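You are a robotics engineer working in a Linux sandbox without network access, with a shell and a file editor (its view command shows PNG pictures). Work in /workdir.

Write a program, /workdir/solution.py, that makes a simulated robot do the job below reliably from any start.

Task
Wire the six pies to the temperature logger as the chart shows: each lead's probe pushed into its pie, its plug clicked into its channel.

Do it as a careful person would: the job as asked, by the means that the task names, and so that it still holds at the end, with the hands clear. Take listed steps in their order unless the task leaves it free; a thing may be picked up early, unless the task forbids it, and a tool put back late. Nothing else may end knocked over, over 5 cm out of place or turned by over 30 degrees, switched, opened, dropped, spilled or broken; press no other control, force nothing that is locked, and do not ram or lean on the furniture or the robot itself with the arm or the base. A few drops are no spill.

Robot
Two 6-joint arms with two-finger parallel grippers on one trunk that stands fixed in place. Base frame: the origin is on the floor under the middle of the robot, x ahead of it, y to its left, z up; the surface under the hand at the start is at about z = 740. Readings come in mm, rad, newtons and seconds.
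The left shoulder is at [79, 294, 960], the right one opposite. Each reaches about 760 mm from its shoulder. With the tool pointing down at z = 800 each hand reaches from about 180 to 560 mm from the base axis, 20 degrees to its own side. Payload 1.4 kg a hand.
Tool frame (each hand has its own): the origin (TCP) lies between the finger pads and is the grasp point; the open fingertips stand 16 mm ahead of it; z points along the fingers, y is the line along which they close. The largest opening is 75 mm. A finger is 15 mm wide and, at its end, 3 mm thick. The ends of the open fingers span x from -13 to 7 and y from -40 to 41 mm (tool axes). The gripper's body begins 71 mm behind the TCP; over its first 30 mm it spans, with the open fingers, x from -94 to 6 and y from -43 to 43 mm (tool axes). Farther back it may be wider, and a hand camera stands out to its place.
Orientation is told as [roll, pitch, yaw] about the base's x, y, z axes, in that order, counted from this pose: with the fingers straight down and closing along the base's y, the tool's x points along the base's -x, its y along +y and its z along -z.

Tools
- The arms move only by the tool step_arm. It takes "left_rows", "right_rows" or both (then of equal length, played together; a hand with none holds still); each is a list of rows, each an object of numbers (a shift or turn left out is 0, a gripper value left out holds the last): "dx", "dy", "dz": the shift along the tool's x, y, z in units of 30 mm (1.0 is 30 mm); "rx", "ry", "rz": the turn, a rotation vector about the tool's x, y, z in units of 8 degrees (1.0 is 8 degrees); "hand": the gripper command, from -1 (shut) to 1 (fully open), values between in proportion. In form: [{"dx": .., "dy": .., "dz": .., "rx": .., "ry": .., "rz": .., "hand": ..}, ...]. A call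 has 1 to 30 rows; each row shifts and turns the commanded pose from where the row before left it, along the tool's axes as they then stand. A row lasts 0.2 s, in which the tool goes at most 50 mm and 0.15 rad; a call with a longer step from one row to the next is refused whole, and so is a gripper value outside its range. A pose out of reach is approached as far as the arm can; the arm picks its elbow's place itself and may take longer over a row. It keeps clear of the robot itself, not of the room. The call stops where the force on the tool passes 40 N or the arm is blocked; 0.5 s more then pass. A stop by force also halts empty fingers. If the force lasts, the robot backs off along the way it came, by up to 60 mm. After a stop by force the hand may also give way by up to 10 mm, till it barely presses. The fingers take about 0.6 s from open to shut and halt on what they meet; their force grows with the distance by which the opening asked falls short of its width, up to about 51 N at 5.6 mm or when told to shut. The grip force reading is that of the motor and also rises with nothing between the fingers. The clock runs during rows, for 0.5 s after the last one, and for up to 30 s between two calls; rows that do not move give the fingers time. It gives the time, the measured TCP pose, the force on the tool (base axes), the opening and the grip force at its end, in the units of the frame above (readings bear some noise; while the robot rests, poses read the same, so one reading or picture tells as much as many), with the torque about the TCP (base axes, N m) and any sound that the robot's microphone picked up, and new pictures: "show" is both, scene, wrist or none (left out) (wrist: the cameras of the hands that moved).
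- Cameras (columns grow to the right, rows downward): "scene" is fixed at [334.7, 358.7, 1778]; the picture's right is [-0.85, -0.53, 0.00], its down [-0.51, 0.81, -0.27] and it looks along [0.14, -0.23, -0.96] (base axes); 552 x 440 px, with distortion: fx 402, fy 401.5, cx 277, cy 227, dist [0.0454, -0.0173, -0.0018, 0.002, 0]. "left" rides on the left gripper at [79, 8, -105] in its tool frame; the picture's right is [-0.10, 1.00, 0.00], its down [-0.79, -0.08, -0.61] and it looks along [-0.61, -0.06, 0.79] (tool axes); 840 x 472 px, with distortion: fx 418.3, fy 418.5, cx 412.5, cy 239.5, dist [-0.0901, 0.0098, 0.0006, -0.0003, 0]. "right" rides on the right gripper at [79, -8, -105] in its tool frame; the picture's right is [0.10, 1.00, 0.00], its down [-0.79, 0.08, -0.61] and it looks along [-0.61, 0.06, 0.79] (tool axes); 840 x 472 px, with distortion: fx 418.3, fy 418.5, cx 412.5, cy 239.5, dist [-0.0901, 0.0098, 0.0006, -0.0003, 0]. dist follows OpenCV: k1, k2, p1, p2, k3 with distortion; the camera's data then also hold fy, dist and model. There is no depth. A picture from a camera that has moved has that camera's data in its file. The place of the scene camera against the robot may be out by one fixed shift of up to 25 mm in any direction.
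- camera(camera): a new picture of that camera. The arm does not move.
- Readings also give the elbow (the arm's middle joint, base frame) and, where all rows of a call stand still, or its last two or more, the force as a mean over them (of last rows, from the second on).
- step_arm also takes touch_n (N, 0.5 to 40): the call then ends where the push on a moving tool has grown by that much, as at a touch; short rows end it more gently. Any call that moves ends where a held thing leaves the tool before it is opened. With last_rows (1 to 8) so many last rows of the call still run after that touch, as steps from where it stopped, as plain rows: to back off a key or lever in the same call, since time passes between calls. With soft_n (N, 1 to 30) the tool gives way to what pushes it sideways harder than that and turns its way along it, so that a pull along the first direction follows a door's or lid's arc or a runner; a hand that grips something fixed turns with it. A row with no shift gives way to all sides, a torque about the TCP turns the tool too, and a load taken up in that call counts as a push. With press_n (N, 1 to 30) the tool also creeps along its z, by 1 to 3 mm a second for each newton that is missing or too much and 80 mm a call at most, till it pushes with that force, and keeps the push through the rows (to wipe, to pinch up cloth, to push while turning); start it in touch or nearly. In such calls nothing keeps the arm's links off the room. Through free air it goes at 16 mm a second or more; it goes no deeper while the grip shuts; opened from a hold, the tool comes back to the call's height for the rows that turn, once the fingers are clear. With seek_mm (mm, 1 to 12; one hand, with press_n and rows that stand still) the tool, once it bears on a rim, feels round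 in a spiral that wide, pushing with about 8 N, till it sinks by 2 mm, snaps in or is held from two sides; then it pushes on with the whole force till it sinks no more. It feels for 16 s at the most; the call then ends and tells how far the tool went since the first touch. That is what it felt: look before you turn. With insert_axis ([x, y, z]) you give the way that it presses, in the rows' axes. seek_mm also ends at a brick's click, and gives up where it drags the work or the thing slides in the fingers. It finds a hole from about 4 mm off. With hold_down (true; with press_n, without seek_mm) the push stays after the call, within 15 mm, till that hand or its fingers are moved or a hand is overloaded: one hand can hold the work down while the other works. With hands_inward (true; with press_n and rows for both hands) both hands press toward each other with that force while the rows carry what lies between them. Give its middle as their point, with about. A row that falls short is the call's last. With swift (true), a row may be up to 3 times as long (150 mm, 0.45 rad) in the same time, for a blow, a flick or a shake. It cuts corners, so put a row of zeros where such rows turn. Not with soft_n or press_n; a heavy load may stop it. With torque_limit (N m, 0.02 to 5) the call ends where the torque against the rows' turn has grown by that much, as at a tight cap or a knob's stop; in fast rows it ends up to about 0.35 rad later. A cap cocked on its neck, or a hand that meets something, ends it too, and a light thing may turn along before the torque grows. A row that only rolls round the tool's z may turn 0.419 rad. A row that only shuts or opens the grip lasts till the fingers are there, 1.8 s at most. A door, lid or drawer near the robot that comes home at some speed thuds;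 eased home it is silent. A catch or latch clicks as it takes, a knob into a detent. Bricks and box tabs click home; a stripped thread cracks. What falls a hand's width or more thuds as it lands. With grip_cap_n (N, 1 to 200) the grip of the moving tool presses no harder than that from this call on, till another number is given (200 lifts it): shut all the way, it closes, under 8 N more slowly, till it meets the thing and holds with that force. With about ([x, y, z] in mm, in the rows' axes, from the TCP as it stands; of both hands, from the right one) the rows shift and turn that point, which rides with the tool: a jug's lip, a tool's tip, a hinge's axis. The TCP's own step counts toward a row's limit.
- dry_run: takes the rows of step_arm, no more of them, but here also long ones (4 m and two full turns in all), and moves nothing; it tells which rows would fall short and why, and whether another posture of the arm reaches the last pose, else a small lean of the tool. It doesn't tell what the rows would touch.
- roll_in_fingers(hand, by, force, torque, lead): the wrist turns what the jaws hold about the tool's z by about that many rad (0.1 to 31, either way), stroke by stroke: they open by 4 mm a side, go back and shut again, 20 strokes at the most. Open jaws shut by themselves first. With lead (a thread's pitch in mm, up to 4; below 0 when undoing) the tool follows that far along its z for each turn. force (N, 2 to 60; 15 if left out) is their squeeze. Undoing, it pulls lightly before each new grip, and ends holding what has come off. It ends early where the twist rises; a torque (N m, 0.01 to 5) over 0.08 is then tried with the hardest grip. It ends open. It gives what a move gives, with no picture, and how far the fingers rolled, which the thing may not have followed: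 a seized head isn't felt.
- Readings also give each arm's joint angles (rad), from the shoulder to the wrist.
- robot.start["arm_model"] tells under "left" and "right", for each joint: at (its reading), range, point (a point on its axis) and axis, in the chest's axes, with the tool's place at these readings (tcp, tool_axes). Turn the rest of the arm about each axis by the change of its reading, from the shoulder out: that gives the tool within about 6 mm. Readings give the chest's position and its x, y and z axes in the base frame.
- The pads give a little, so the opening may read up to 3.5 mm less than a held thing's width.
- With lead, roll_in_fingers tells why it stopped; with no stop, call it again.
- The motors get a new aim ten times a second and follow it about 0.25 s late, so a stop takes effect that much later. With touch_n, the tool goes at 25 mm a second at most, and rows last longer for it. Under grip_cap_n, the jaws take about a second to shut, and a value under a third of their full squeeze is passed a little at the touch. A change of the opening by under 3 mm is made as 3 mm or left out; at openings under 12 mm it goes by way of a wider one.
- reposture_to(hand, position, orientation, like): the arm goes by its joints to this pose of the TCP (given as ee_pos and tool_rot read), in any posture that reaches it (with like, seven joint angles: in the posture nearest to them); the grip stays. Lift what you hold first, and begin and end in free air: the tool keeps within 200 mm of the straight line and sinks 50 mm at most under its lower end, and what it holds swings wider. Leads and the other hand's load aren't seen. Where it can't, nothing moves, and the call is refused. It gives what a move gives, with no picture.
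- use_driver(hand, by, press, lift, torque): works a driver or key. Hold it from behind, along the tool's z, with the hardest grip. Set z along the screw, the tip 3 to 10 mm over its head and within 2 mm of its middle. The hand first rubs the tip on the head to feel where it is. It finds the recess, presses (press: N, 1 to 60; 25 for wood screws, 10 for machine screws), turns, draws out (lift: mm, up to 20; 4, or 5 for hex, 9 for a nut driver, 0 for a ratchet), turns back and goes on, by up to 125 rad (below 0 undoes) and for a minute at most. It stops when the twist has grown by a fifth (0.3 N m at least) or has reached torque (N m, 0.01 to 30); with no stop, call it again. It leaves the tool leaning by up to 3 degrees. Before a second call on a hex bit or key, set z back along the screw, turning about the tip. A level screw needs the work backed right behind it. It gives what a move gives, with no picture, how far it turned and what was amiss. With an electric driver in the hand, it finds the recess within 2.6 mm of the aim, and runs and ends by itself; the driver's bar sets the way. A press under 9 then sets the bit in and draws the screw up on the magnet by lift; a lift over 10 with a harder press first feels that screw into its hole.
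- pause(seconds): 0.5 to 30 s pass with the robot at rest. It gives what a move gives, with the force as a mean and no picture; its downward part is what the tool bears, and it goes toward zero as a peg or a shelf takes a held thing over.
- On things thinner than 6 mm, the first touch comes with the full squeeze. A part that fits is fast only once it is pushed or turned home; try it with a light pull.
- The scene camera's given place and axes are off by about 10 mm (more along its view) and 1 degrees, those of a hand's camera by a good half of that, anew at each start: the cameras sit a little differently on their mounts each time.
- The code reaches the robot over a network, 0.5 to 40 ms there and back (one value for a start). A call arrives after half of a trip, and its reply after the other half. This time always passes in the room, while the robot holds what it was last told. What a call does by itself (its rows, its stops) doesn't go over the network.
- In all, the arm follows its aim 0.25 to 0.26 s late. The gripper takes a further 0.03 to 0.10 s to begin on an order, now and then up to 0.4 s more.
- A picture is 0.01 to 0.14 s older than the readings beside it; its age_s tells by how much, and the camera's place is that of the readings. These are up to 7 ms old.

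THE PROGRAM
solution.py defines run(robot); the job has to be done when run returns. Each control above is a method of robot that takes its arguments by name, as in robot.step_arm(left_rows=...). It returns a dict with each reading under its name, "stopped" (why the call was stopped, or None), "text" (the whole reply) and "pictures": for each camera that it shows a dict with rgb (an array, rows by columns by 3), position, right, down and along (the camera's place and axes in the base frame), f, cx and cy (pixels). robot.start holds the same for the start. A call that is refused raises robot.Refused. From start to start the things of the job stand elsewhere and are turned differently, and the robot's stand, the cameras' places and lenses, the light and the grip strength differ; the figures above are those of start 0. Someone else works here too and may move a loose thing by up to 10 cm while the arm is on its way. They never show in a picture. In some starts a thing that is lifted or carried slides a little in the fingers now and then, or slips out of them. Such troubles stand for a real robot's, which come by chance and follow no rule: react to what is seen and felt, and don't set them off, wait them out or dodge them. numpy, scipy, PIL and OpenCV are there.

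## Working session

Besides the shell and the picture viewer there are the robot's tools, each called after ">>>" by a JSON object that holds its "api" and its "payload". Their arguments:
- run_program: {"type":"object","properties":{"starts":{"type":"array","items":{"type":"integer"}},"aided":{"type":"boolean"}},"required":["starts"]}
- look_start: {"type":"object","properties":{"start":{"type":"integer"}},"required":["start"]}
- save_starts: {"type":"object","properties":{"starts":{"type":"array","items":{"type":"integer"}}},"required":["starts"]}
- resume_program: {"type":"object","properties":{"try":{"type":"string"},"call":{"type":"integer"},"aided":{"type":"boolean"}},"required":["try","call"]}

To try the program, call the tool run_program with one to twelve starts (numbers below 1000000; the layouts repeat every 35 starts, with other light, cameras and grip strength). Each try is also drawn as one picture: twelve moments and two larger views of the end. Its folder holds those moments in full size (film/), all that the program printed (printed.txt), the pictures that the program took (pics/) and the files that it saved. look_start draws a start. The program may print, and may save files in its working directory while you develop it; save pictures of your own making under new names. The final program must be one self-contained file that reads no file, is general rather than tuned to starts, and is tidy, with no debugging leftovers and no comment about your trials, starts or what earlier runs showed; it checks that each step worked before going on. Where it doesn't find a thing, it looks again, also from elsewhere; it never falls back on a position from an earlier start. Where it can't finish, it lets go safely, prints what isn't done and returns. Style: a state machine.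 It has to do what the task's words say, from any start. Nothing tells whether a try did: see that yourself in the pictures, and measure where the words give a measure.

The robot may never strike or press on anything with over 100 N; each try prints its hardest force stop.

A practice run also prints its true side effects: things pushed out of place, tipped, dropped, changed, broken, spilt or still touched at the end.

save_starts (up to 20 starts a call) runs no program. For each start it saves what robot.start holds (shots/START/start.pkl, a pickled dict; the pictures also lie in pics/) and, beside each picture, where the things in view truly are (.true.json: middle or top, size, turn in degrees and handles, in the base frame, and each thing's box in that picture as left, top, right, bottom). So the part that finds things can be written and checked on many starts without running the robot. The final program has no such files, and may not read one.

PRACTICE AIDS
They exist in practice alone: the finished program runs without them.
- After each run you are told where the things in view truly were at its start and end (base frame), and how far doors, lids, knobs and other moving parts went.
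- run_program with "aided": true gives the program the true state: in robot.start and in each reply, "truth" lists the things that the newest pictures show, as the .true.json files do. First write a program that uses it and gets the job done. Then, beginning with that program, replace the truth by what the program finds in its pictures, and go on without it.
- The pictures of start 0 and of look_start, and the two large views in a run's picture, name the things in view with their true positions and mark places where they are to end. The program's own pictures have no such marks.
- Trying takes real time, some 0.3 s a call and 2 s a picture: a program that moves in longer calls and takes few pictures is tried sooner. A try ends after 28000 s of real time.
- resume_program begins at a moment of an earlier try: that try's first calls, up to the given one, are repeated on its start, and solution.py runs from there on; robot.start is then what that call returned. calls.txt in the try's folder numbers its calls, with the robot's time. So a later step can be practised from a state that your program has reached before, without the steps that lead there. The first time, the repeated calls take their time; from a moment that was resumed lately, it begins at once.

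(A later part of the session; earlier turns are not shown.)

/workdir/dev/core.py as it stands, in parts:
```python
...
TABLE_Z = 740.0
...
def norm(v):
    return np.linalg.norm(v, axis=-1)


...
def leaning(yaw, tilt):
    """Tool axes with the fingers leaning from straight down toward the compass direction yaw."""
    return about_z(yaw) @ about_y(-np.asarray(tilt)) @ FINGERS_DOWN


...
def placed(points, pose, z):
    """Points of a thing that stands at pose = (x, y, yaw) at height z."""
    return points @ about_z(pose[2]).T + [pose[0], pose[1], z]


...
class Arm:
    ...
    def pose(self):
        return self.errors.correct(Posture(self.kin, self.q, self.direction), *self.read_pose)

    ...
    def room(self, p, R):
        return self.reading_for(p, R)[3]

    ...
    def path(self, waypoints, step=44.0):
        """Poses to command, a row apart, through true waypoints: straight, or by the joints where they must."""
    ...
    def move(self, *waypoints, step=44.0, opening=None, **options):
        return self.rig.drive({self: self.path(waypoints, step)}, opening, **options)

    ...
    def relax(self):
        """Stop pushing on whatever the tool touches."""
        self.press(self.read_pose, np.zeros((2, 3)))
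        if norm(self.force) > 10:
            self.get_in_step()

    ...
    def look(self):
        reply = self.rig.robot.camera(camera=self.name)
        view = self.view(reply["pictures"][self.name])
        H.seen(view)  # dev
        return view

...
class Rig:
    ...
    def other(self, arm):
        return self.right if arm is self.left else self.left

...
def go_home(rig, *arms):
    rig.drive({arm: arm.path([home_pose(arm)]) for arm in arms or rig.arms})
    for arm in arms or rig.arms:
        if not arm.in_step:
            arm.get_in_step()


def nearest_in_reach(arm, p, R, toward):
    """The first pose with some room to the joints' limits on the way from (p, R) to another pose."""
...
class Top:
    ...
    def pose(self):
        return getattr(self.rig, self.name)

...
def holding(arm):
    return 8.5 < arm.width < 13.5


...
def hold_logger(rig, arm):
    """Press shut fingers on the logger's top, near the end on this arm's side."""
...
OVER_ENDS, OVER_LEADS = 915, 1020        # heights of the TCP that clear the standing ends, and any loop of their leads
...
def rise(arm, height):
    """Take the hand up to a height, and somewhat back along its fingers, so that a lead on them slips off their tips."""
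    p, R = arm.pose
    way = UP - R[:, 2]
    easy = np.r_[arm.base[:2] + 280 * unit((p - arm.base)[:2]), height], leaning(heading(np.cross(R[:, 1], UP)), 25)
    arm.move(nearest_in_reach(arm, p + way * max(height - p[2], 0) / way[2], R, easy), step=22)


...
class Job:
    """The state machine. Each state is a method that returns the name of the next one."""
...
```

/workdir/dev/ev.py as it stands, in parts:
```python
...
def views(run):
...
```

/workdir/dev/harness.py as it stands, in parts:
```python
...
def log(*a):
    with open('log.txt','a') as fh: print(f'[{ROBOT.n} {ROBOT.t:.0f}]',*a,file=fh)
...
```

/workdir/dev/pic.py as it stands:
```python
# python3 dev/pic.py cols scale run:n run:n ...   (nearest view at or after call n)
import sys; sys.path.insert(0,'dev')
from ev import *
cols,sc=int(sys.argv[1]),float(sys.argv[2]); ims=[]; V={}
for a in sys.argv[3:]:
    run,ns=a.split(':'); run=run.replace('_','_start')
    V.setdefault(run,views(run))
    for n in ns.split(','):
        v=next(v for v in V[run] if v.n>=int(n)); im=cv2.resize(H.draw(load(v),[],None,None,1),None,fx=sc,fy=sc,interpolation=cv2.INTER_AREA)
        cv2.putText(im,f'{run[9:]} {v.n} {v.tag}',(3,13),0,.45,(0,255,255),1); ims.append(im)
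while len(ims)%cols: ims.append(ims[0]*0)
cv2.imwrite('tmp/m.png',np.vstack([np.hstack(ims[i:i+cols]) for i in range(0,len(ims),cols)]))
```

>>> {"api": "run_program", "payload": {"starts": [54,66,159,171,154,175,141,142,143], "aided": true}}

```text
start 54: the program ran to its end; ended at 266 s after 246 calls; force stops 0; side effects: none; picture: runs/033_start54/film.png
truly, at the start (base frame, mm): red lead middle [384.0, 367.0, 743.0]; red probe middle [267.0, 433.0, 746.0], turned -111.0 degrees; red plug middle [260.0, 395.0, 746.0], turned -111.0 degrees; blue lead middle [402.0, 318.0, 744.0]; blue probe middle [272.0, 345.0, 746.0], turned -102.0 degrees; blue plug middle [275.0, 314.0, 746.0], turned -94.0 degrees; green lead middle [487.0, 127.0, 743.0]; green probe middle [390.0, 219.0, 746.0], turned -125.0 degrees; green plug middle [373.0, 184.0, 746.0], turned -125.0 degrees; black lead middle [388.0, -176.0, 743.0]; black probe middle [254.0, -187.0, 746.0], turned -77.0 degrees; black plug middle [269.0, -222.0, 746.0], turned -77.0 degrees; white lead middle [452.0, -241.0, 743.0]; white probe middle [321.0, -270.0, 746.0], turned -69.0 degrees; white plug middle [340.0, -304.0, 746.0], turned -69.0 degrees; purple lead middle [465.0, -354.0, 743.0]
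truly, at the end (base frame, mm): red lead middle [384.0, 367.0, 743.0]; red probe middle [267.0, 433.0, 746.0], turned -111.0 degrees; red plug middle [260.0, 395.0, 746.0], turned -111.0 degrees; blue lead middle [402.0, 318.0, 744.0]; blue probe middle [272.0, 345.0, 746.0], turned -102.0 degrees; blue plug middle [275.0, 314.0, 746.0], turned -94.0 degrees; green lead middle [391.0, 176.0, 766.0]; green probe middle [347.0, 157.0, 768.0], turned -68.0 degrees; black lead middle [389.0, -156.0, 743.0]; black probe middle [269.0, -183.0, 746.0], turned -63.0 degrees; black plug middle [269.0, -222.0, 746.0], turned -74.0 degrees; white lead middle [452.0, -241.0, 743.0]; white probe middle [321.0, -270.0, 746.0], turned -69.0 degrees; white plug middle [340.0, -304.0, 746.0], turned -69.0 degrees; purple lead middle [465.0, -354.0, 743.0]; purple probe middle [350.0, -423.0, 746.0], turned -51.0 degrees
swing: the grip does not loosen
swing: the held green plug is not seen from the side
swing: the held green probe is not seen from the side
not done: the green plug, the green probe, the black probe, the black plug, the white probe, the white plug, the purple plug, the purple probe, the blue probe, the blue plug, the red probe, the red plug

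start 66: the program ran to its end; ended at 256 s after 260 calls; force stops 0; side effects: none; picture: runs/033_start66/film.png
truly, at the start (base frame, mm): red lead middle [446.0, 317.0, 743.0]; red probe middle [325.0, 382.0, 746.0], turned -112.0 degrees; red plug middle [324.0, 342.0, 746.0], turned -107.0 degrees; blue lead middle [449.0, 243.0, 743.0]; blue probe middle [320.0, 282.0, 746.0], turned -101.0 degrees; blue plug middle [322.0, 244.0, 746.0], turned -95.0 degrees; green lead middle [540.0, 118.0, 743.0]; green probe middle [430.0, 195.0, 746.0], turned -116.0 degrees; green plug middle [419.0, 158.0, 746.0], turned -116.0 degrees; black lead middle [447.0, -178.0, 743.0]; black probe middle [313.0, -186.0, 746.0], turned -78.0 degrees; black plug middle [327.0, -222.0, 746.0], turned -78.0 degrees; white lead middle [578.0, -228.0, 743.0]; white probe middle [445.0, -215.0, 746.0], turned -87.0 degrees; white plug middle [452.0, -253.0, 746.0], turned -87.0 degrees; purple lead middle [443.0, -416.0, 743.0]
truly, at the end (base frame, mm): red lead middle [446.0, 317.0, 743.0]; red probe middle [325.0, 382.0, 746.0], turned -112.0 degrees; red plug middle [324.0, 342.0, 746.0], turned -107.0 degrees; blue lead middle [449.0, 243.0, 743.0]; blue probe middle [320.0, 282.0, 746.0], turned -101.0 degrees; blue plug middle [321.0, 244.0, 746.0], turned -94.0 degrees; green lead middle [429.0, 152.0, 777.0]; green probe middle [410.0, 131.0, 768.0], turned -22.0 degrees; green plug middle [341.0, 88.0, 746.0], turned 24.0 degrees; black lead middle [463.0, -138.0, 743.0]; black probe middle [339.0, -180.0, 746.0], turned -69.0 degrees; black plug middle [357.0, -212.0, 746.0], turned -61.0 degrees; white lead middle [578.0, -228.0, 743.0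]; white probe middle [445.0, -215.0, 746.0], turned -87.0 degrees; white plug middle [452.0, -253.0, 746.0], turned -87.0 degrees; purple lead middle [443.0, -416.0, 743.0]
swing: the held green plug is not seen from the side
swing: the held green plug is not seen from the side
swing: the held green probe is not seen from the side
not done: the green plug, the green probe, the black probe, the black plug, the white probe, the white plug, the purple plug, the purple probe, the blue probe, the blue plug, the red probe, the red plug

start 159: the program ran to its end; ended at 269 s after 228 calls; force stops 1, the hardest at 40 N; side effects: none; picture: runs/033_start159/film.png
truly, at the start (base frame, mm): red lead middle [385.0, 367.0, 743.0]; red probe middle [267.0, 433.0, 746.0], turned -111.0 degrees; red plug middle [260.0, 395.0, 746.0], turned -111.0 degrees; blue lead middle [402.0, 318.0, 744.0]; blue probe middle [272.0, 345.0, 746.0], turned -102.0 degrees; blue plug middle [275.0, 313.0, 746.0], turned -94.0 degrees; green lead middle [487.0, 126.0, 743.0]; green probe middle [390.0, 218.0, 746.0], turned -125.0 degrees; green plug middle [373.0, 184.0, 746.0], turned -125.0 degrees; black lead middle [388.0, -177.0, 743.0]; black probe middle [254.0, -187.0, 746.0], turned -77.0 degrees; black plug middle [268.0, -222.0, 746.0], turned -77.0 degrees; white lead middle [452.0, -241.0, 743.0]; white probe middle [321.0, -270.0, 746.0], turned -69.0 degrees; white plug middle [340.0, -304.0, 746.0], turned -69.0 degrees; purple lead middle [465.0, -354.0, 743.0]
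truly, at the end (base frame, mm): red lead middle [385.0, 367.0, 743.0]; red probe middle [267.0, 433.0, 746.0], turned -111.0 degrees; red plug middle [260.0, 395.0, 746.0], turned -111.0 degrees; blue lead middle [402.0, 318.0, 744.0]; blue probe middle [272.0, 345.0, 746.0], turned -102.0 degrees; blue plug middle [275.0, 313.0, 746.0], turned -94.0 degrees; green lead middle [408.0, 174.0, 749.0]; black lead middle [389.0, -169.0, 743.0]; black probe middle [260.0, -186.0, 746.0], turned -72.0 degrees; black plug middle [268.0, -222.0, 746.0], turned -77.0 degrees; white lead middle [452.0, -241.0, 743.0]; white probe middle [321.0, -270.0, 746.0], turned -69.0 degrees; white plug middle [340.0, -304.0, 746.0], turned -69.0 degrees; purple lead middle [465.0, -354.0, 743.0]; purple probe middle [350.0, -423.0, 746.0], turned -51.0 degrees; purple plug middle [379.0, -448.0, 746.0], turned -51.0 degrees
swing: the held green plug is not seen from the side
seek: the green plug is not found
swing: the held green probe is not seen from the side
not done: the green plug, the green probe, the black probe, the black plug, the white probe, the white plug, the purple plug, the purple probe, the blue probe, the blue plug, the red probe, the red plug

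start 171: the program ran to its end; ended at 244 s after 221 calls; force stops 2, the hardest at 43 N; side effects: none; picture: runs/033_start171/film.png
truly, at the start (base frame, mm): red lead middle [446.0, 317.0, 743.0]; red probe middle [325.0, 382.0, 746.0], turned -112.0 degrees; red plug middle [324.0, 342.0, 746.0], turned -107.0 degrees; blue lead middle [449.0, 243.0, 743.0]; blue probe middle [320.0, 282.0, 746.0], turned -101.0 degrees; blue plug middle [322.0, 244.0, 746.0], turned -95.0 degrees; green lead middle [540.0, 118.0, 743.0]; green probe middle [430.0, 195.0, 746.0], turned -116.0 degrees; green plug middle [419.0, 158.0, 746.0], turned -116.0 degrees; black lead middle [447.0, -178.0, 743.0]; black probe middle [313.0, -186.0, 746.0], turned -78.0 degrees; black plug middle [327.0, -222.0, 746.0], turned -78.0 degrees; white lead middle [578.0, -228.0, 743.0]; white probe middle [445.0, -215.0, 746.0], turned -87.0 degrees; white plug middle [452.0, -253.0, 746.0], turned -87.0 degrees; purple lead middle [443.0, -416.0, 743.0]
truly, at the end (base frame, mm): red lead middle [446.0, 317.0, 743.0]; red probe middle [325.0, 382.0, 746.0], turned -112.0 degrees; red plug middle [324.0, 342.0, 746.0], turned -107.0 degrees; blue lead middle [449.0, 243.0, 743.0]; blue probe middle [320.0, 282.0, 746.0], turned -101.0 degrees; blue plug middle [322.0, 244.0, 746.0], turned -95.0 degrees; green lead middle [448.0, 160.0, 762.0]; green probe middle [413.0, 167.0, 789.0], turned -86.0 degrees; black lead middle [464.0, -139.0, 743.0]; black probe middle [341.0, -180.0, 746.0], turned -69.0 degrees; black plug middle [355.0, -212.0, 746.0], turned -61.0 degrees; white lead middle [578.0, -228.0, 743.0]; white probe middle [445.0, -215.0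, 746.0], turned -87.0 degrees; white plug middle [452.0, -253.0, 746.0], turned -87.0 degrees; purple lead middle [443.0, -416.0, 743.0]; purple probe middle [350.0, -319.0, 746.0], turned -128.0 degrees
swing: the grip does not loosen
pick: the fingers did not close on the green plug alone
swing: the held green probe is not seen from the side
not done: the green plug, the green probe, the black probe, the black plug, the white probe, the white plug, the purple plug, the purple probe, the blue probe, the blue plug, the red probe, the red plug

start 154: the program ran to its end; ended at 209 s after 237 calls; force stops 0; side effects: none; picture: runs/033_start154/film.png
truly, at the start (base frame, mm): red lead middle [548.0, 406.0, 743.0]; red probe middle [414.0, 399.0, 746.0], turned -79.0 degrees; red plug middle [427.0, 363.0, 746.0], turned -79.0 degrees; blue lead middle [463.0, 213.0, 743.0]; blue probe middle [329.0, 226.0, 746.0], turned -87.0 degrees; blue plug middle [337.0, 188.0, 746.0], turned -87.0 degrees; green lead middle [590.0, 133.0, 742.0]; green probe middle [486.0, 137.0, 746.0], turned -86.0 degrees; green plug middle [495.0, 99.0, 746.0], turned -86.0 degrees; black lead middle [507.0, -284.0, 743.0]; black probe middle [379.0, -244.0, 746.0], turned -99.0 degrees; black plug middle [379.0, -283.0, 746.0], turned -99.0 degrees; white lead middle [402.0, -384.0, 743.0]; white probe middle [297.0, -300.0, 746.0], turned -120.0 degrees; white plug middle [283.0, -336.0, 746.0], turned -120.0 degrees; purple lead middle [479.0, -544.0, 743.0]
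truly, at the end (base frame, mm): red probe middle [414.0, 399.0, 746.0], turned -79.0 degrees; red plug middle [427.0, 363.0, 746.0], turned -79.0 degrees; blue lead middle [463.0, 213.0, 743.0]; blue probe middle [329.0, 226.0, 746.0], turned -87.0 degrees; blue plug middle [337.0, 188.0, 746.0], turned -86.0 degrees; green lead middle [449.0, -68.0, 842.0]; green probe middle [347.0, -72.0, 798.0], turned -129.0 degrees; green plug middle [521.0, 21.0, 807.0], turned -132.0 degrees; black lead middle [507.0, -284.0, 743.0]; black probe middle [379.0, -244.0, 746.0], turned -99.0 degrees; black plug middle [379.0, -283.0, 746.0], turned -99.0 degrees; white lead middle [402.0, -384.0, 743.0]; white probe middle [297.0, -300.0, 746.0], turned -120.0 degrees; white plug middle [283.0, -336.0, 746.0], turned -120.0 degrees; purple lead middle [479.0, -544.0, 743.0]; purple probe middle [360.0, -482.0, 746.0], turned -109.0 degrees
not done: the black probe, the black plug, the white probe, the white plug, the purple plug, the purple probe, the blue probe, the blue plug, the red probe, the red plug

start 175: the program ran to its end; ended at 203 s after 235 calls; force stops 0; side effects: none; picture: runs/033_start175/film.png
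truly, at the start (base frame, mm): red lead middle [533.0, 528.0, 743.0]; red probe middle [404.0, 489.0, 746.0], turned -65.0 degrees; red plug middle [426.0, 457.0, 746.0], turned -65.0 degrees; blue lead middle [609.0, 324.0, 743.0]; blue probe middle [493.0, 390.0, 746.0], turned -112.0 degrees; blue plug middle [485.0, 353.0, 746.0], turned -112.0 degrees; green lead middle [584.0, 234.0, 743.0]; green probe middle [461.0, 289.0, 746.0], turned -106.0 degrees; green plug middle [457.0, 250.0, 746.0], turned -106.0 degrees; black lead middle [498.0, -160.0, 743.0]; black probe middle [372.0, -112.0, 746.0], turned -103.0 degrees; black plug middle [370.0, -150.0, 746.0], turned -103.0 degrees; white lead middle [580.0, -225.0, 743.0]; white probe middle [446.0, -222.0, 746.0], turned -83.0 degrees; white plug middle [456.0, -260.0, 746.0], turned -83.0 degrees; purple lead middle [537.0, -385.0, 743.0]
truly, at the end (base frame, mm): red lead middle [533.0, 528.0, 743.0]; red probe middle [404.0, 489.0, 746.0], turned -65.0 degrees; red plug middle [426.0, 457.0, 746.0], turned -65.0 degrees; blue lead middle [609.0, 324.0, 743.0]; blue probe middle [493.0, 390.0, 746.0], turned -112.0 degrees; blue plug middle [485.0, 353.0, 746.0], turned -112.0 degrees; green lead middle [496.0, 74.0, 857.0]; green probe middle [386.0, 86.0, 798.0], turned -140.0 degrees; green plug middle [552.0, 161.0, 807.0], turned -91.0 degrees; black lead middle [498.0, -160.0, 743.0]; black probe middle [372.0, -112.0, 746.0], turned -103.0 degrees; black plug middle [370.0, -150.0, 746.0], turned -103.0 degrees; white lead middle [580.0, -225.0, 743.0]; white probe middle [446.0, -222.0, 746.0], turned -83.0 degrees; white plug middle [456.0, -260.0, 746.0], turned -83.0 degrees; purple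 lead middle [537.0, -385.0, 743.0]
not done: the black probe, the black plug, the white probe, the white plug, the purple plug, the purple probe, the blue probe, the blue plug, the red probe, the red plug

start 141: the program ran to its end; ended at 264 s after 298 calls; force stops 0; side effects: none; picture: runs/033_start141/film.png
truly, at the start (base frame, mm): red lead middle [410.0, 470.0, 743.0]; red probe middle [276.0, 465.0, 746.0], turned -80.0 degrees; red plug middle [288.0, 429.0, 746.0], turned -80.0 degrees; blue lead middle [503.0, 339.0, 744.0]; blue probe middle [375.0, 386.0, 746.0], turned -102.0 degrees; blue plug middle [378.0, 345.0, 746.0], turned -106.0 degrees; green lead middle [436.0, 317.0, 743.0]; green probe middle [303.0, 304.0, 746.0], turned -76.0 degrees; green plug middle [317.0, 269.0, 746.0], turned -77.0 degrees; black lead middle [473.0, -164.0, 743.0]; black probe middle [342.0, -135.0, 746.0], turned -94.0 degrees; black plug middle [345.0, -174.0, 746.0], turned -94.0 degrees; white lead middle [365.0, -208.0, 743.0]; white probe middle [238.0, -165.0, 746.0], turned -101.0 degrees; white plug middle [237.0, -203.0, 746.0], turned -101.0 degrees; purple lead middle [431.0, -257.0, 744.0]
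truly, at the end (base frame, mm): red lead middle [410.0, 470.0, 743.0]; red probe middle [276.0, 465.0, 746.0], turned -80.0 degrees; red plug middle [288.0, 429.0, 746.0], turned -80.0 degrees; blue lead middle [503.0, 338.0, 743.0]; blue probe middle [375.0, 386.0, 746.0], turned -102.0 degrees; blue plug middle [378.0, 344.0, 746.0], turned -106.0 degrees; green lead middle [386.0, 119.0, 829.0]; green probe middle [287.0, 61.0, 798.0], turned 77.0 degrees; green plug middle [472.0, 160.0, 807.0], turned -92.0 degrees; black lead middle [473.0, -164.0, 743.0]; black probe middle [342.0, -135.0, 746.0], turned -94.0 degrees; black plug middle [345.0, -174.0, 746.0], turned -94.0 degrees; white lead middle [365.0, -208.0, 743.0]; white probe middle [238.0, -165.0, 746.0], turned -101.0 degrees; white plug middle [237.0, -203.0, 746.0], turned -101.0 degrees; purple lead middle [431.0, -257.0, 744.0]
push: test
push: test
not done: the black probe, the black plug, the white probe, the white plug, the purple plug, the purple probe, the blue probe, the blue plug, the red probe, the red plug

start 142: the program ran to its end; ended at 237 s after 265 calls; force stops 0; side effects: none; picture: runs/033_start142/film.png
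truly, at the start (base frame, mm): red lead middle [527.0, 357.0, 744.0]; red probe middle [400.0, 395.0, 746.0], turned -97.0 degrees; red plug middle [398.0, 360.0, 746.0], turned -98.0 degrees; blue lead middle [461.0, 359.0, 743.0]; blue probe middle [343.0, 296.0, 746.0], turned -54.0 degrees; blue plug middle [370.0, 269.0, 746.0], turned -54.0 degrees; green lead middle [406.0, 145.0, 743.0]; green probe middle [290.0, 212.0, 746.0], turned -112.0 degrees; green plug middle [281.0, 175.0, 746.0], turned -112.0 degrees; black lead middle [411.0, -266.0, 743.0]; black probe middle [282.0, -230.0, 746.0], turned -97.0 degrees; black plug middle [283.0, -269.0, 746.0], turned -97.0 degrees; white lead middle [420.0, -354.0, 743.0]; white probe middle [289.0, -326.0, 746.0], turned -94.0 degrees; white plug middle [292.0, -364.0, 746.0], turned -94.0 degrees; purple lead middle [522.0, -450.0, 743.0]
truly, at the end (base frame, mm): red lead middle [527.0, 357.0, 744.0]; red probe middle [400.0, 395.0, 746.0], turned -97.0 degrees; red plug middle [398.0, 360.0, 746.0], turned -98.0 degrees; blue lead middle [461.0, 359.0, 743.0]; blue probe middle [343.0, 296.0, 746.0], turned -54.0 degrees; blue plug middle [370.0, 269.0, 746.0], turned -54.0 degrees; green lead middle [406.0, 145.0, 743.0]; green probe middle [290.0, 212.0, 746.0], turned -112.0 degrees; black lead middle [390.0, 57.0, 816.0]; black probe middle [319.0, -24.0, 798.0], turned -57.0 degrees; black plug middle [415.0, 22.0, 807.0], turned -62.0 degrees; white lead middle [420.0, -354.0, 743.0]; white probe middle [289.0, -326.0, 746.0], turned -94.0 degrees; white plug middle [292.0, -364.0, 746.0], turned -94.0 degrees; purple lead middle [522.0, -450.0, 743.0]; purple probe middle [395.0, -408.0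, 746.0], turned -100.0 degrees
push: test
push: test
not done: the white probe, the white plug, the purple plug, the purple probe, the green plug, the green probe, the blue probe, the blue plug, the red probe, the red plug

start 143: the program ran to its end; ended at 229 s after 260 calls; force stops 0; side effects: none; picture: runs/033_start143/film.png
truly, at the start (base frame, mm): red lead middle [463.0, 359.0, 743.0]; red probe middle [332.0, 412.0, 746.0], turned -104.0 degrees; red plug middle [342.0, 370.0, 746.0], turned -108.0 degrees; blue lead middle [519.0, 331.0, 744.0]; blue probe middle [382.0, 302.0, 746.0], turned -75.0 degrees; blue plug middle [423.0, 250.0, 746.0], turned -63.0 degrees; green lead middle [434.0, 129.0, 743.0]; green probe middle [308.0, 166.0, 746.0], turned -104.0 degrees; green plug middle [305.0, 128.0, 746.0], turned -104.0 degrees; black lead middle [551.0, -160.0, 743.0]; black probe middle [426.0, -209.0, 746.0], turned -60.0 degrees; black plug middle [451.0, -239.0, 746.0], turned -60.0 degrees; white lead middle [404.0, -294.0, 743.0]; white probe middle [270.0, -289.0, 746.0], turned -84.0 degrees; white plug middle [280.0, -326.0, 746.0], turned -84.0 degrees; purple lead middle [438.0, -464.0, 743.0]
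truly, at the end (base frame, mm): red lead middle [463.0, 359.0, 743.0]; red probe middle [332.0, 412.0, 746.0], turned -104.0 degrees; red plug middle [342.0, 370.0, 746.0], turned -108.0 degrees; blue lead middle [519.0, 331.0, 744.0]; blue probe middle [382.0, 302.0, 746.0], turned -75.0 degrees; blue plug middle [423.0, 250.0, 746.0], turned -63.0 degrees; green lead middle [378.0, 30.0, 830.0]; green probe middle [277.0, -33.0, 798.0], turned 102.0 degrees; green plug middle [471.0, 58.0, 807.0], turned -106.0 degrees; black lead middle [551.0, -160.0, 743.0]; black probe middle [427.0, -209.0, 746.0], turned -60.0 degrees; black plug middle [451.0, -239.0, 746.0], turned -60.0 degrees; white lead middle [404.0, -294.0, 743.0]; white probe middle [270.0, -289.0, 746.0], turned -84.0 degrees; white plug middle [280.0, -326.0, 746.0], turned -84.0 degrees; purple lead middle [438.0, -464.0, 743.0]
push: test
push: test
not done: the black probe, the black plug, the white probe, the white plug, the purple plug, the purple probe, the blue probe, the blue plug, the red probe, the red plug
```

```bash
cd /workdir; for s in 54 66; do grep "tow\|underneath\|MOVED\|TROUBLE" runs/033_start$s/log.txt | awk '/TROUBLE/{c++} c<2' | cut -c1-150 | uniq | head -34; done; python3 - <<'E'
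import sys; sys.path.insert(0,'dev')
from ev import *
for r in('54','66'):
    vs=views('033_start'+r); print(r,[(v.n,v.tag[6:]) for v in vs if v.tag.startswith('green_plug')][:16])
E
```

```text
[64 59] underneath 21 0
[64 59] underneath -8 0
[66 61] underneath -9 0.005031263
[66 61] underneath 21 1.0
[68 63] underneath 20 0
[68 63] underneath -8 0.009634304
[70 65] underneath 21 1.0
[81 73] STATE green_plug_tow cpu6
[90 83] tow 270 [ 17.2 -29.2   2. ] [ 3.1 -6.7 -3.1] [-1.9 -0.7 19. ] [477.  -94.  809.7]
[91 84] tow 295 [ 12.2 -31.2   3.7] [-0.2 -7.7 -2.2] [ 0.2 -0.1 17.3] [477.  -94.  809.7]
[92 86] tow 320 [  5.6 -43.1   1.2] [-2.4 -9.9 -1.8] [ 0.5  0.3 18. ] [477.  -94.  809.7]
[93 87] tow 345 [  4.8 -59.1   0.1] [  2.  -13.9  -3.9] [-1.2 -1.3 17.2] [476.9 -93.8 809.7]
[94 88] tow 370 [  5.7 -74.1   1.8] [ -3.7 -16.8  -1.7] [ 0.4  0.  17.5] [476.8 -93.7 809.7]
[95 89] tow 395 [ -3.9 -80.5  -1. ] [ -1.2 -17.   -2.5] [ 1.9  2.4 14.4] [475.6 -83.6 809.3]
[96 90] tow 420 [ -3.4 -87.8  -1.4] [  0.  -18.3  -3. ] [ 0.2  3.1 13.5] [474.3 -80.7 809.3]
[97 91] tow 445 [ -4.9 -92.4  -1.7] [ -0.6 -18.7  -3.5] [-2.4  1.4 14.1] [473.1 -77.6 808.9]
[98 92] tow 470 [ -5.4 -94.5  -3.1] [ -0.9 -19.1  -1.8] [-0.7  2.2 14.5] [471.8 -75.6 809.4]
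[99 94] tow 495 [  -9.7 -100.7   -4.2] [ -5.1 -21.2  -0.7] [ 0.   3.4 14.1] [471.8 -74.  809.3]
[117 114] TROUBLE the grip does not loosen
[127 128] MOVED tin [-14.9  -2.4  10.4] [0, 1, 2, 4, 5]
[129 130] MOVED logger [-31.  44.  16.] [0, 1, 2, 3, 4, 5]
[154 160] underneath 17 0
[154 160] underneath -59 0.9826347
[66 60] underneath 11 1.0
[68 61] underneath 13 1.0
[70 63] underneath 13 1.0
[72 65] underneath -18 1.0
[72 65] underneath 15 1.0
[86 74] STATE green_plug_tow cpu6
[95 85] tow 270 [  9.3 -29.    3.5] [-1.3 -5.6 -3.6] [-2.5 -2.3 19.7] [ 537.2 -102.   807.4]
[96 86] tow 295 [  7.  -37.2   2.5] [-0.3 -7.6 -2.1] [-2.8 -1.5 18.8] [ 537.2 -102.   807.4]
[97 88] tow 320 [  1.2 -50.6  -0.6] [-2.9 -9.5 -2.2] [-3.2 -0.6 18. ] [ 537.1 -101.8  807.2]
[98 89] tow 345 [ -0.7 -68.6  -2.7] [ -6.  -14.   -2.4] [-1.9 -0.4 20. ] [ 537.1 -101.6  807.2]
[99 90] tow 370 [ -1.  -84.3  -3.5] [  3.1 -16.4  -4.3] [-0.9  0.4 18.1] [537.1 -98.9 807.2]
[100 91] tow 395 [ -2.5 -94.4  -5.2] [ -5.5 -19.   -3.4] [-3.8  1.4 18. ] [537.  -89.9 807.3]
[101 92] tow 420 [ -4.8 -99.1  -5.9] [ -3.1 -18.   -3.4] [-0.2  3.7 14.9] [535.7 -79.1 807. ]
[102 94] tow 445 [  -4.3 -108.4   -4.6] [ -3.  -19.4  -2.9] [ 0.   4.4 13.2] [534.3 -73.7 806.9]
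[103 95] tow 470 [  -4.9 -118.1   -6.1] [-10.2 -22.6  -2.3] [ 0.9  6.5 12.3] [532.5 -67.6 806.7]
[104 96] tow 495 [  -6.  -125.    -6.4] [ -7.7 -22.7  -2.5] [ 0.4  6.8 12.8] [530.5 -65.8 806.6]
[125 120] TROUBLE the held green plug is not seen from the side
[136 135] MOVED tin [-11.5  -5.1   8.6] [0, 1, 2, 3, 4, 5]
[138 137] MOVED logger [89.7  9.1  3. ] []
[141 140] underneath -149 1.0
[141 140] underneath -123 0.93351007
54 [(68, 'plug_seek'), (70, 'plug_seek'), (73, 'plug_approach'), (75, 'plug_pick'), (79, 'plug_pick'), (100, 'plug_tow'), (106, 'plug_lift'), (110, 'plug_swing'), (118, 'plug_recover'), (127, 'plug_retreat'), (129, 'plug_retreat'), (132, 'plug_seek'), (134, 'plug_seek'), (136, 'plug_seek'), (138, 'plug_seek'), (140, 'plug_seek')]
66 [(70, 'plug_seek'), (72, 'plug_seek'), (75, 'plug_approach'), (77, 'plug_pick'), (81, 'plug_pick'), (84, 'plug_pick'), (105, 'plug_tow'), (111, 'plug_lift'), (115, 'plug_swing'), (119, 'plug_swing'), (121, 'plug_swing'), (123, 'plug_swing'), (125, 'plug_swing'), (126, 'plug_recover'), (136, 'plug_retreat'), (138, 'plug_retreat')]
```

```bash
cd /workdir; python3 dev/pic.py 2 1 033_54:70,73,106,118,127,129; ls runs/033_start54/film
```

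```text
00_0s.png
01_18s.png
02_38s.png
03_58s.png
04_77s.png
05_95s.png
06_114s.png
07_136s.png
08_165s.png
09_197s.png
10_231s.png
11_266s.png
```

View /workdir/tmp/m.png

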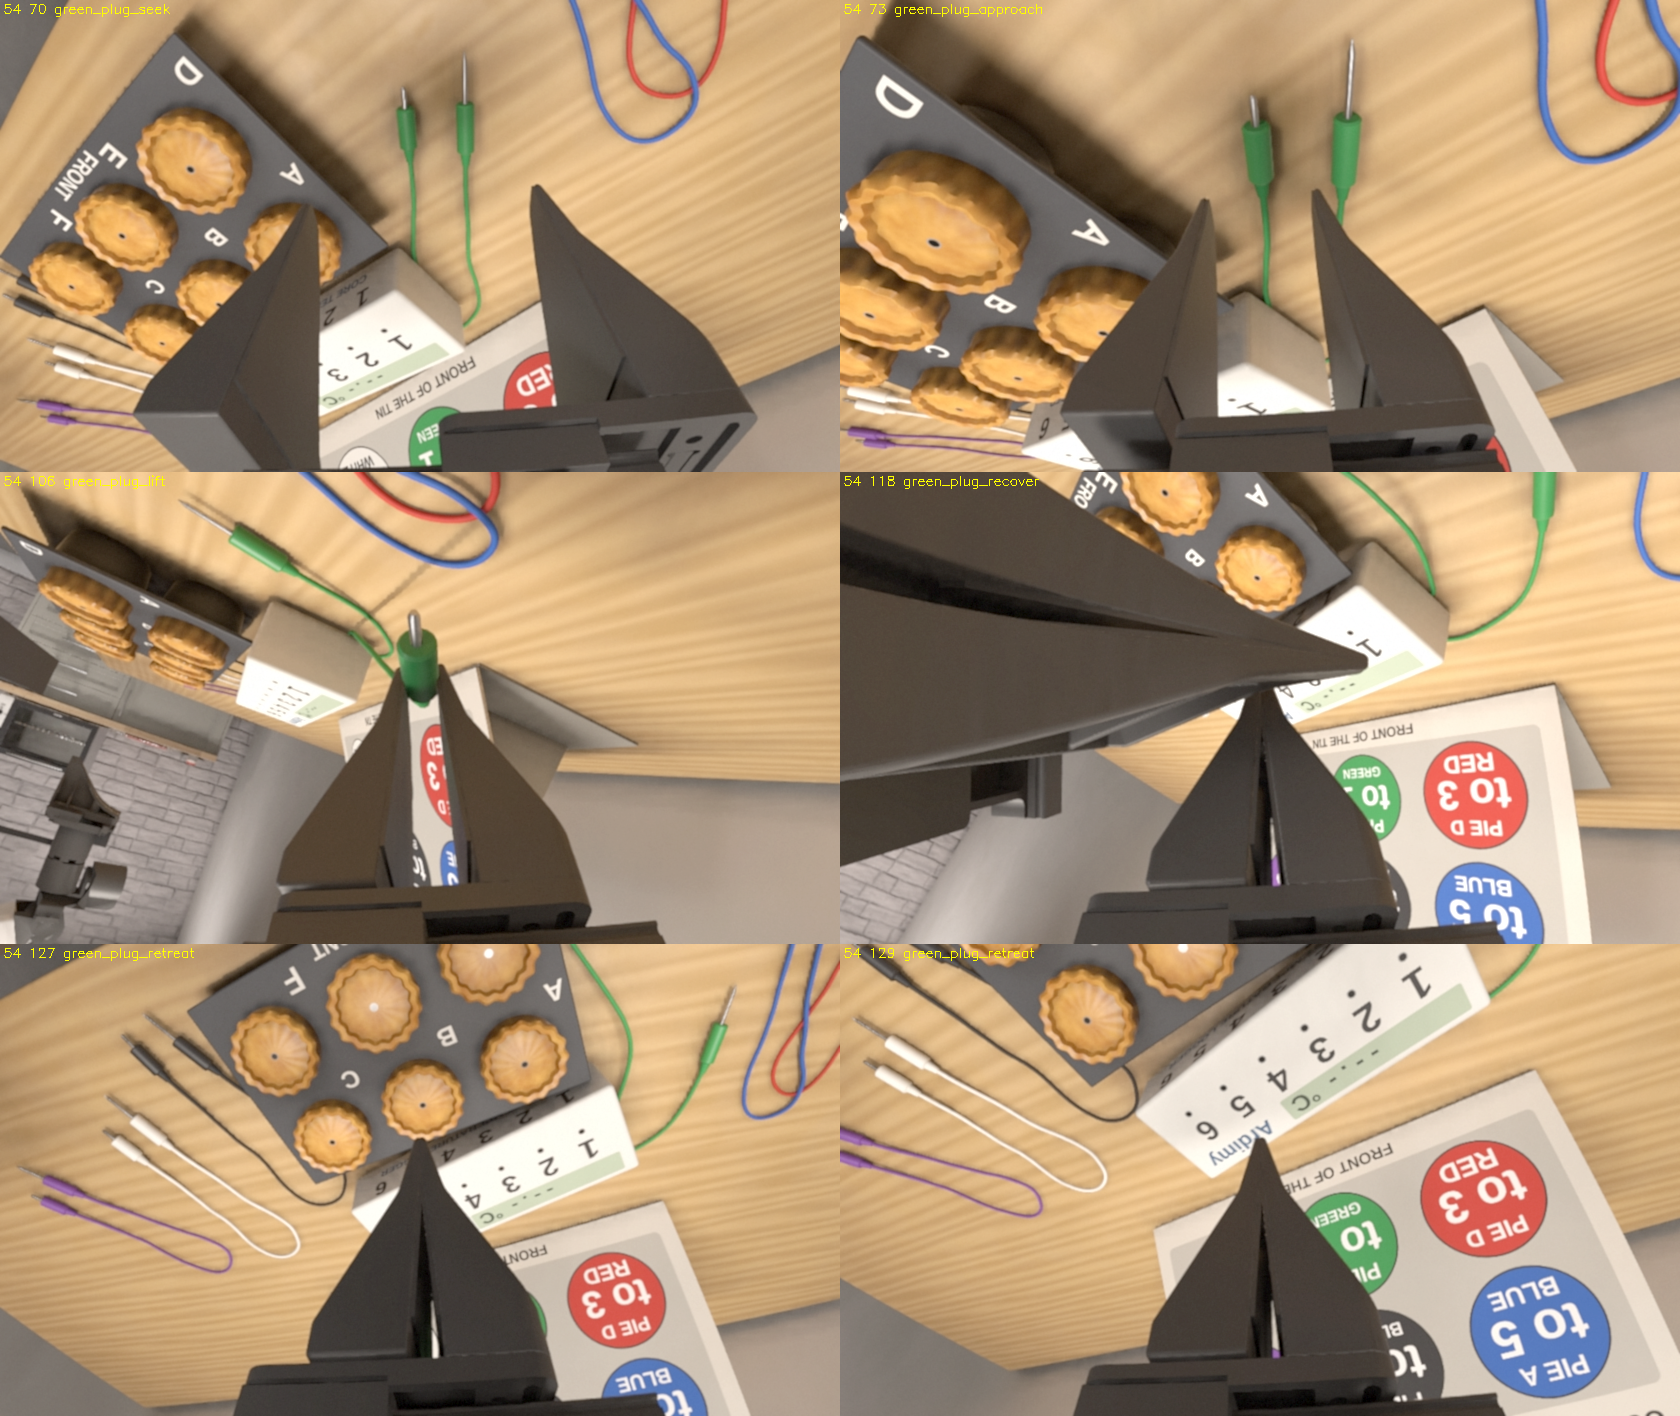

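```bash
cd /workdir; cat > solution.py <<'E'
import sys,os; sys.path.insert(0,'/workdir/dev')
import core
from core import *
import harness as H
K=int(os.getcwd().split('start')[-1])
V=K//35-6
KIND,X0,SLOPE,RISE,HOLD=[('probe',20,0,0,1),('probe',60,.25,0,1),('plug',60,.45,0,1),('probe',60,0,0,0),('probe',60,0,.5,1)][V]
H.STOP=lambda job: job.state in('swing','recover')
_plan=Job.plan
def plan(self):
    self.tasks.sort(key=lambda t:(t.colour!='green',t.kind!=KIND)); return 'choose'
Job.plan=plan
_pick=Job.pick
def pick_(self):
    _pick(self); return 'tow'
Job.pick=pick_
def tow_clear(rig, arm):
    helper = rig.other(arm)
    if HOLD: hold_logger(rig, helper)
    for k,out in enumerate(range(235, 480, 20)):
        x=X0+SLOPE*(out-123); x=min(x,-30+45*k)
        p = placed(np.array([x, out * arm.side, 0]), rig.logger, TABLE_Z + max(42,RISE*(out-123)))
        Rs=leaning(-30,np.arange(20,61,10)); ok=arm.room(p,Rs)>.04; R=Rs[np.argmax(ok) if ok.any() else -1]
        arm.move(nearest_in_reach(arm, p, R, (p - [150, 0, 0], R)), step=12, contact=True)
        H.log("tow", out, (arm.pose[0]-np.r_[rig.logger[:2],740]), arm.force, helper.pose[0])
        if norm(arm.force) > 24 or not holding(arm) or norm(arm.pose[0][:2] - rig.logger[:2]) > 420: break
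    arm.relax()
    if HOLD:
        helper.relax(); rise(helper, OVER_ENDS); go_home(rig, helper)
core.tow_clear=tow_clear
def finish(self):
    self.arm.look()
Job.finish=finish
E
python3 -c "print([l+35*k for k in range(6,11) for l in (19,31)])"
```

```text
[229, 241, 264, 276, 299, 311, 334, 346, 369, 381]
```

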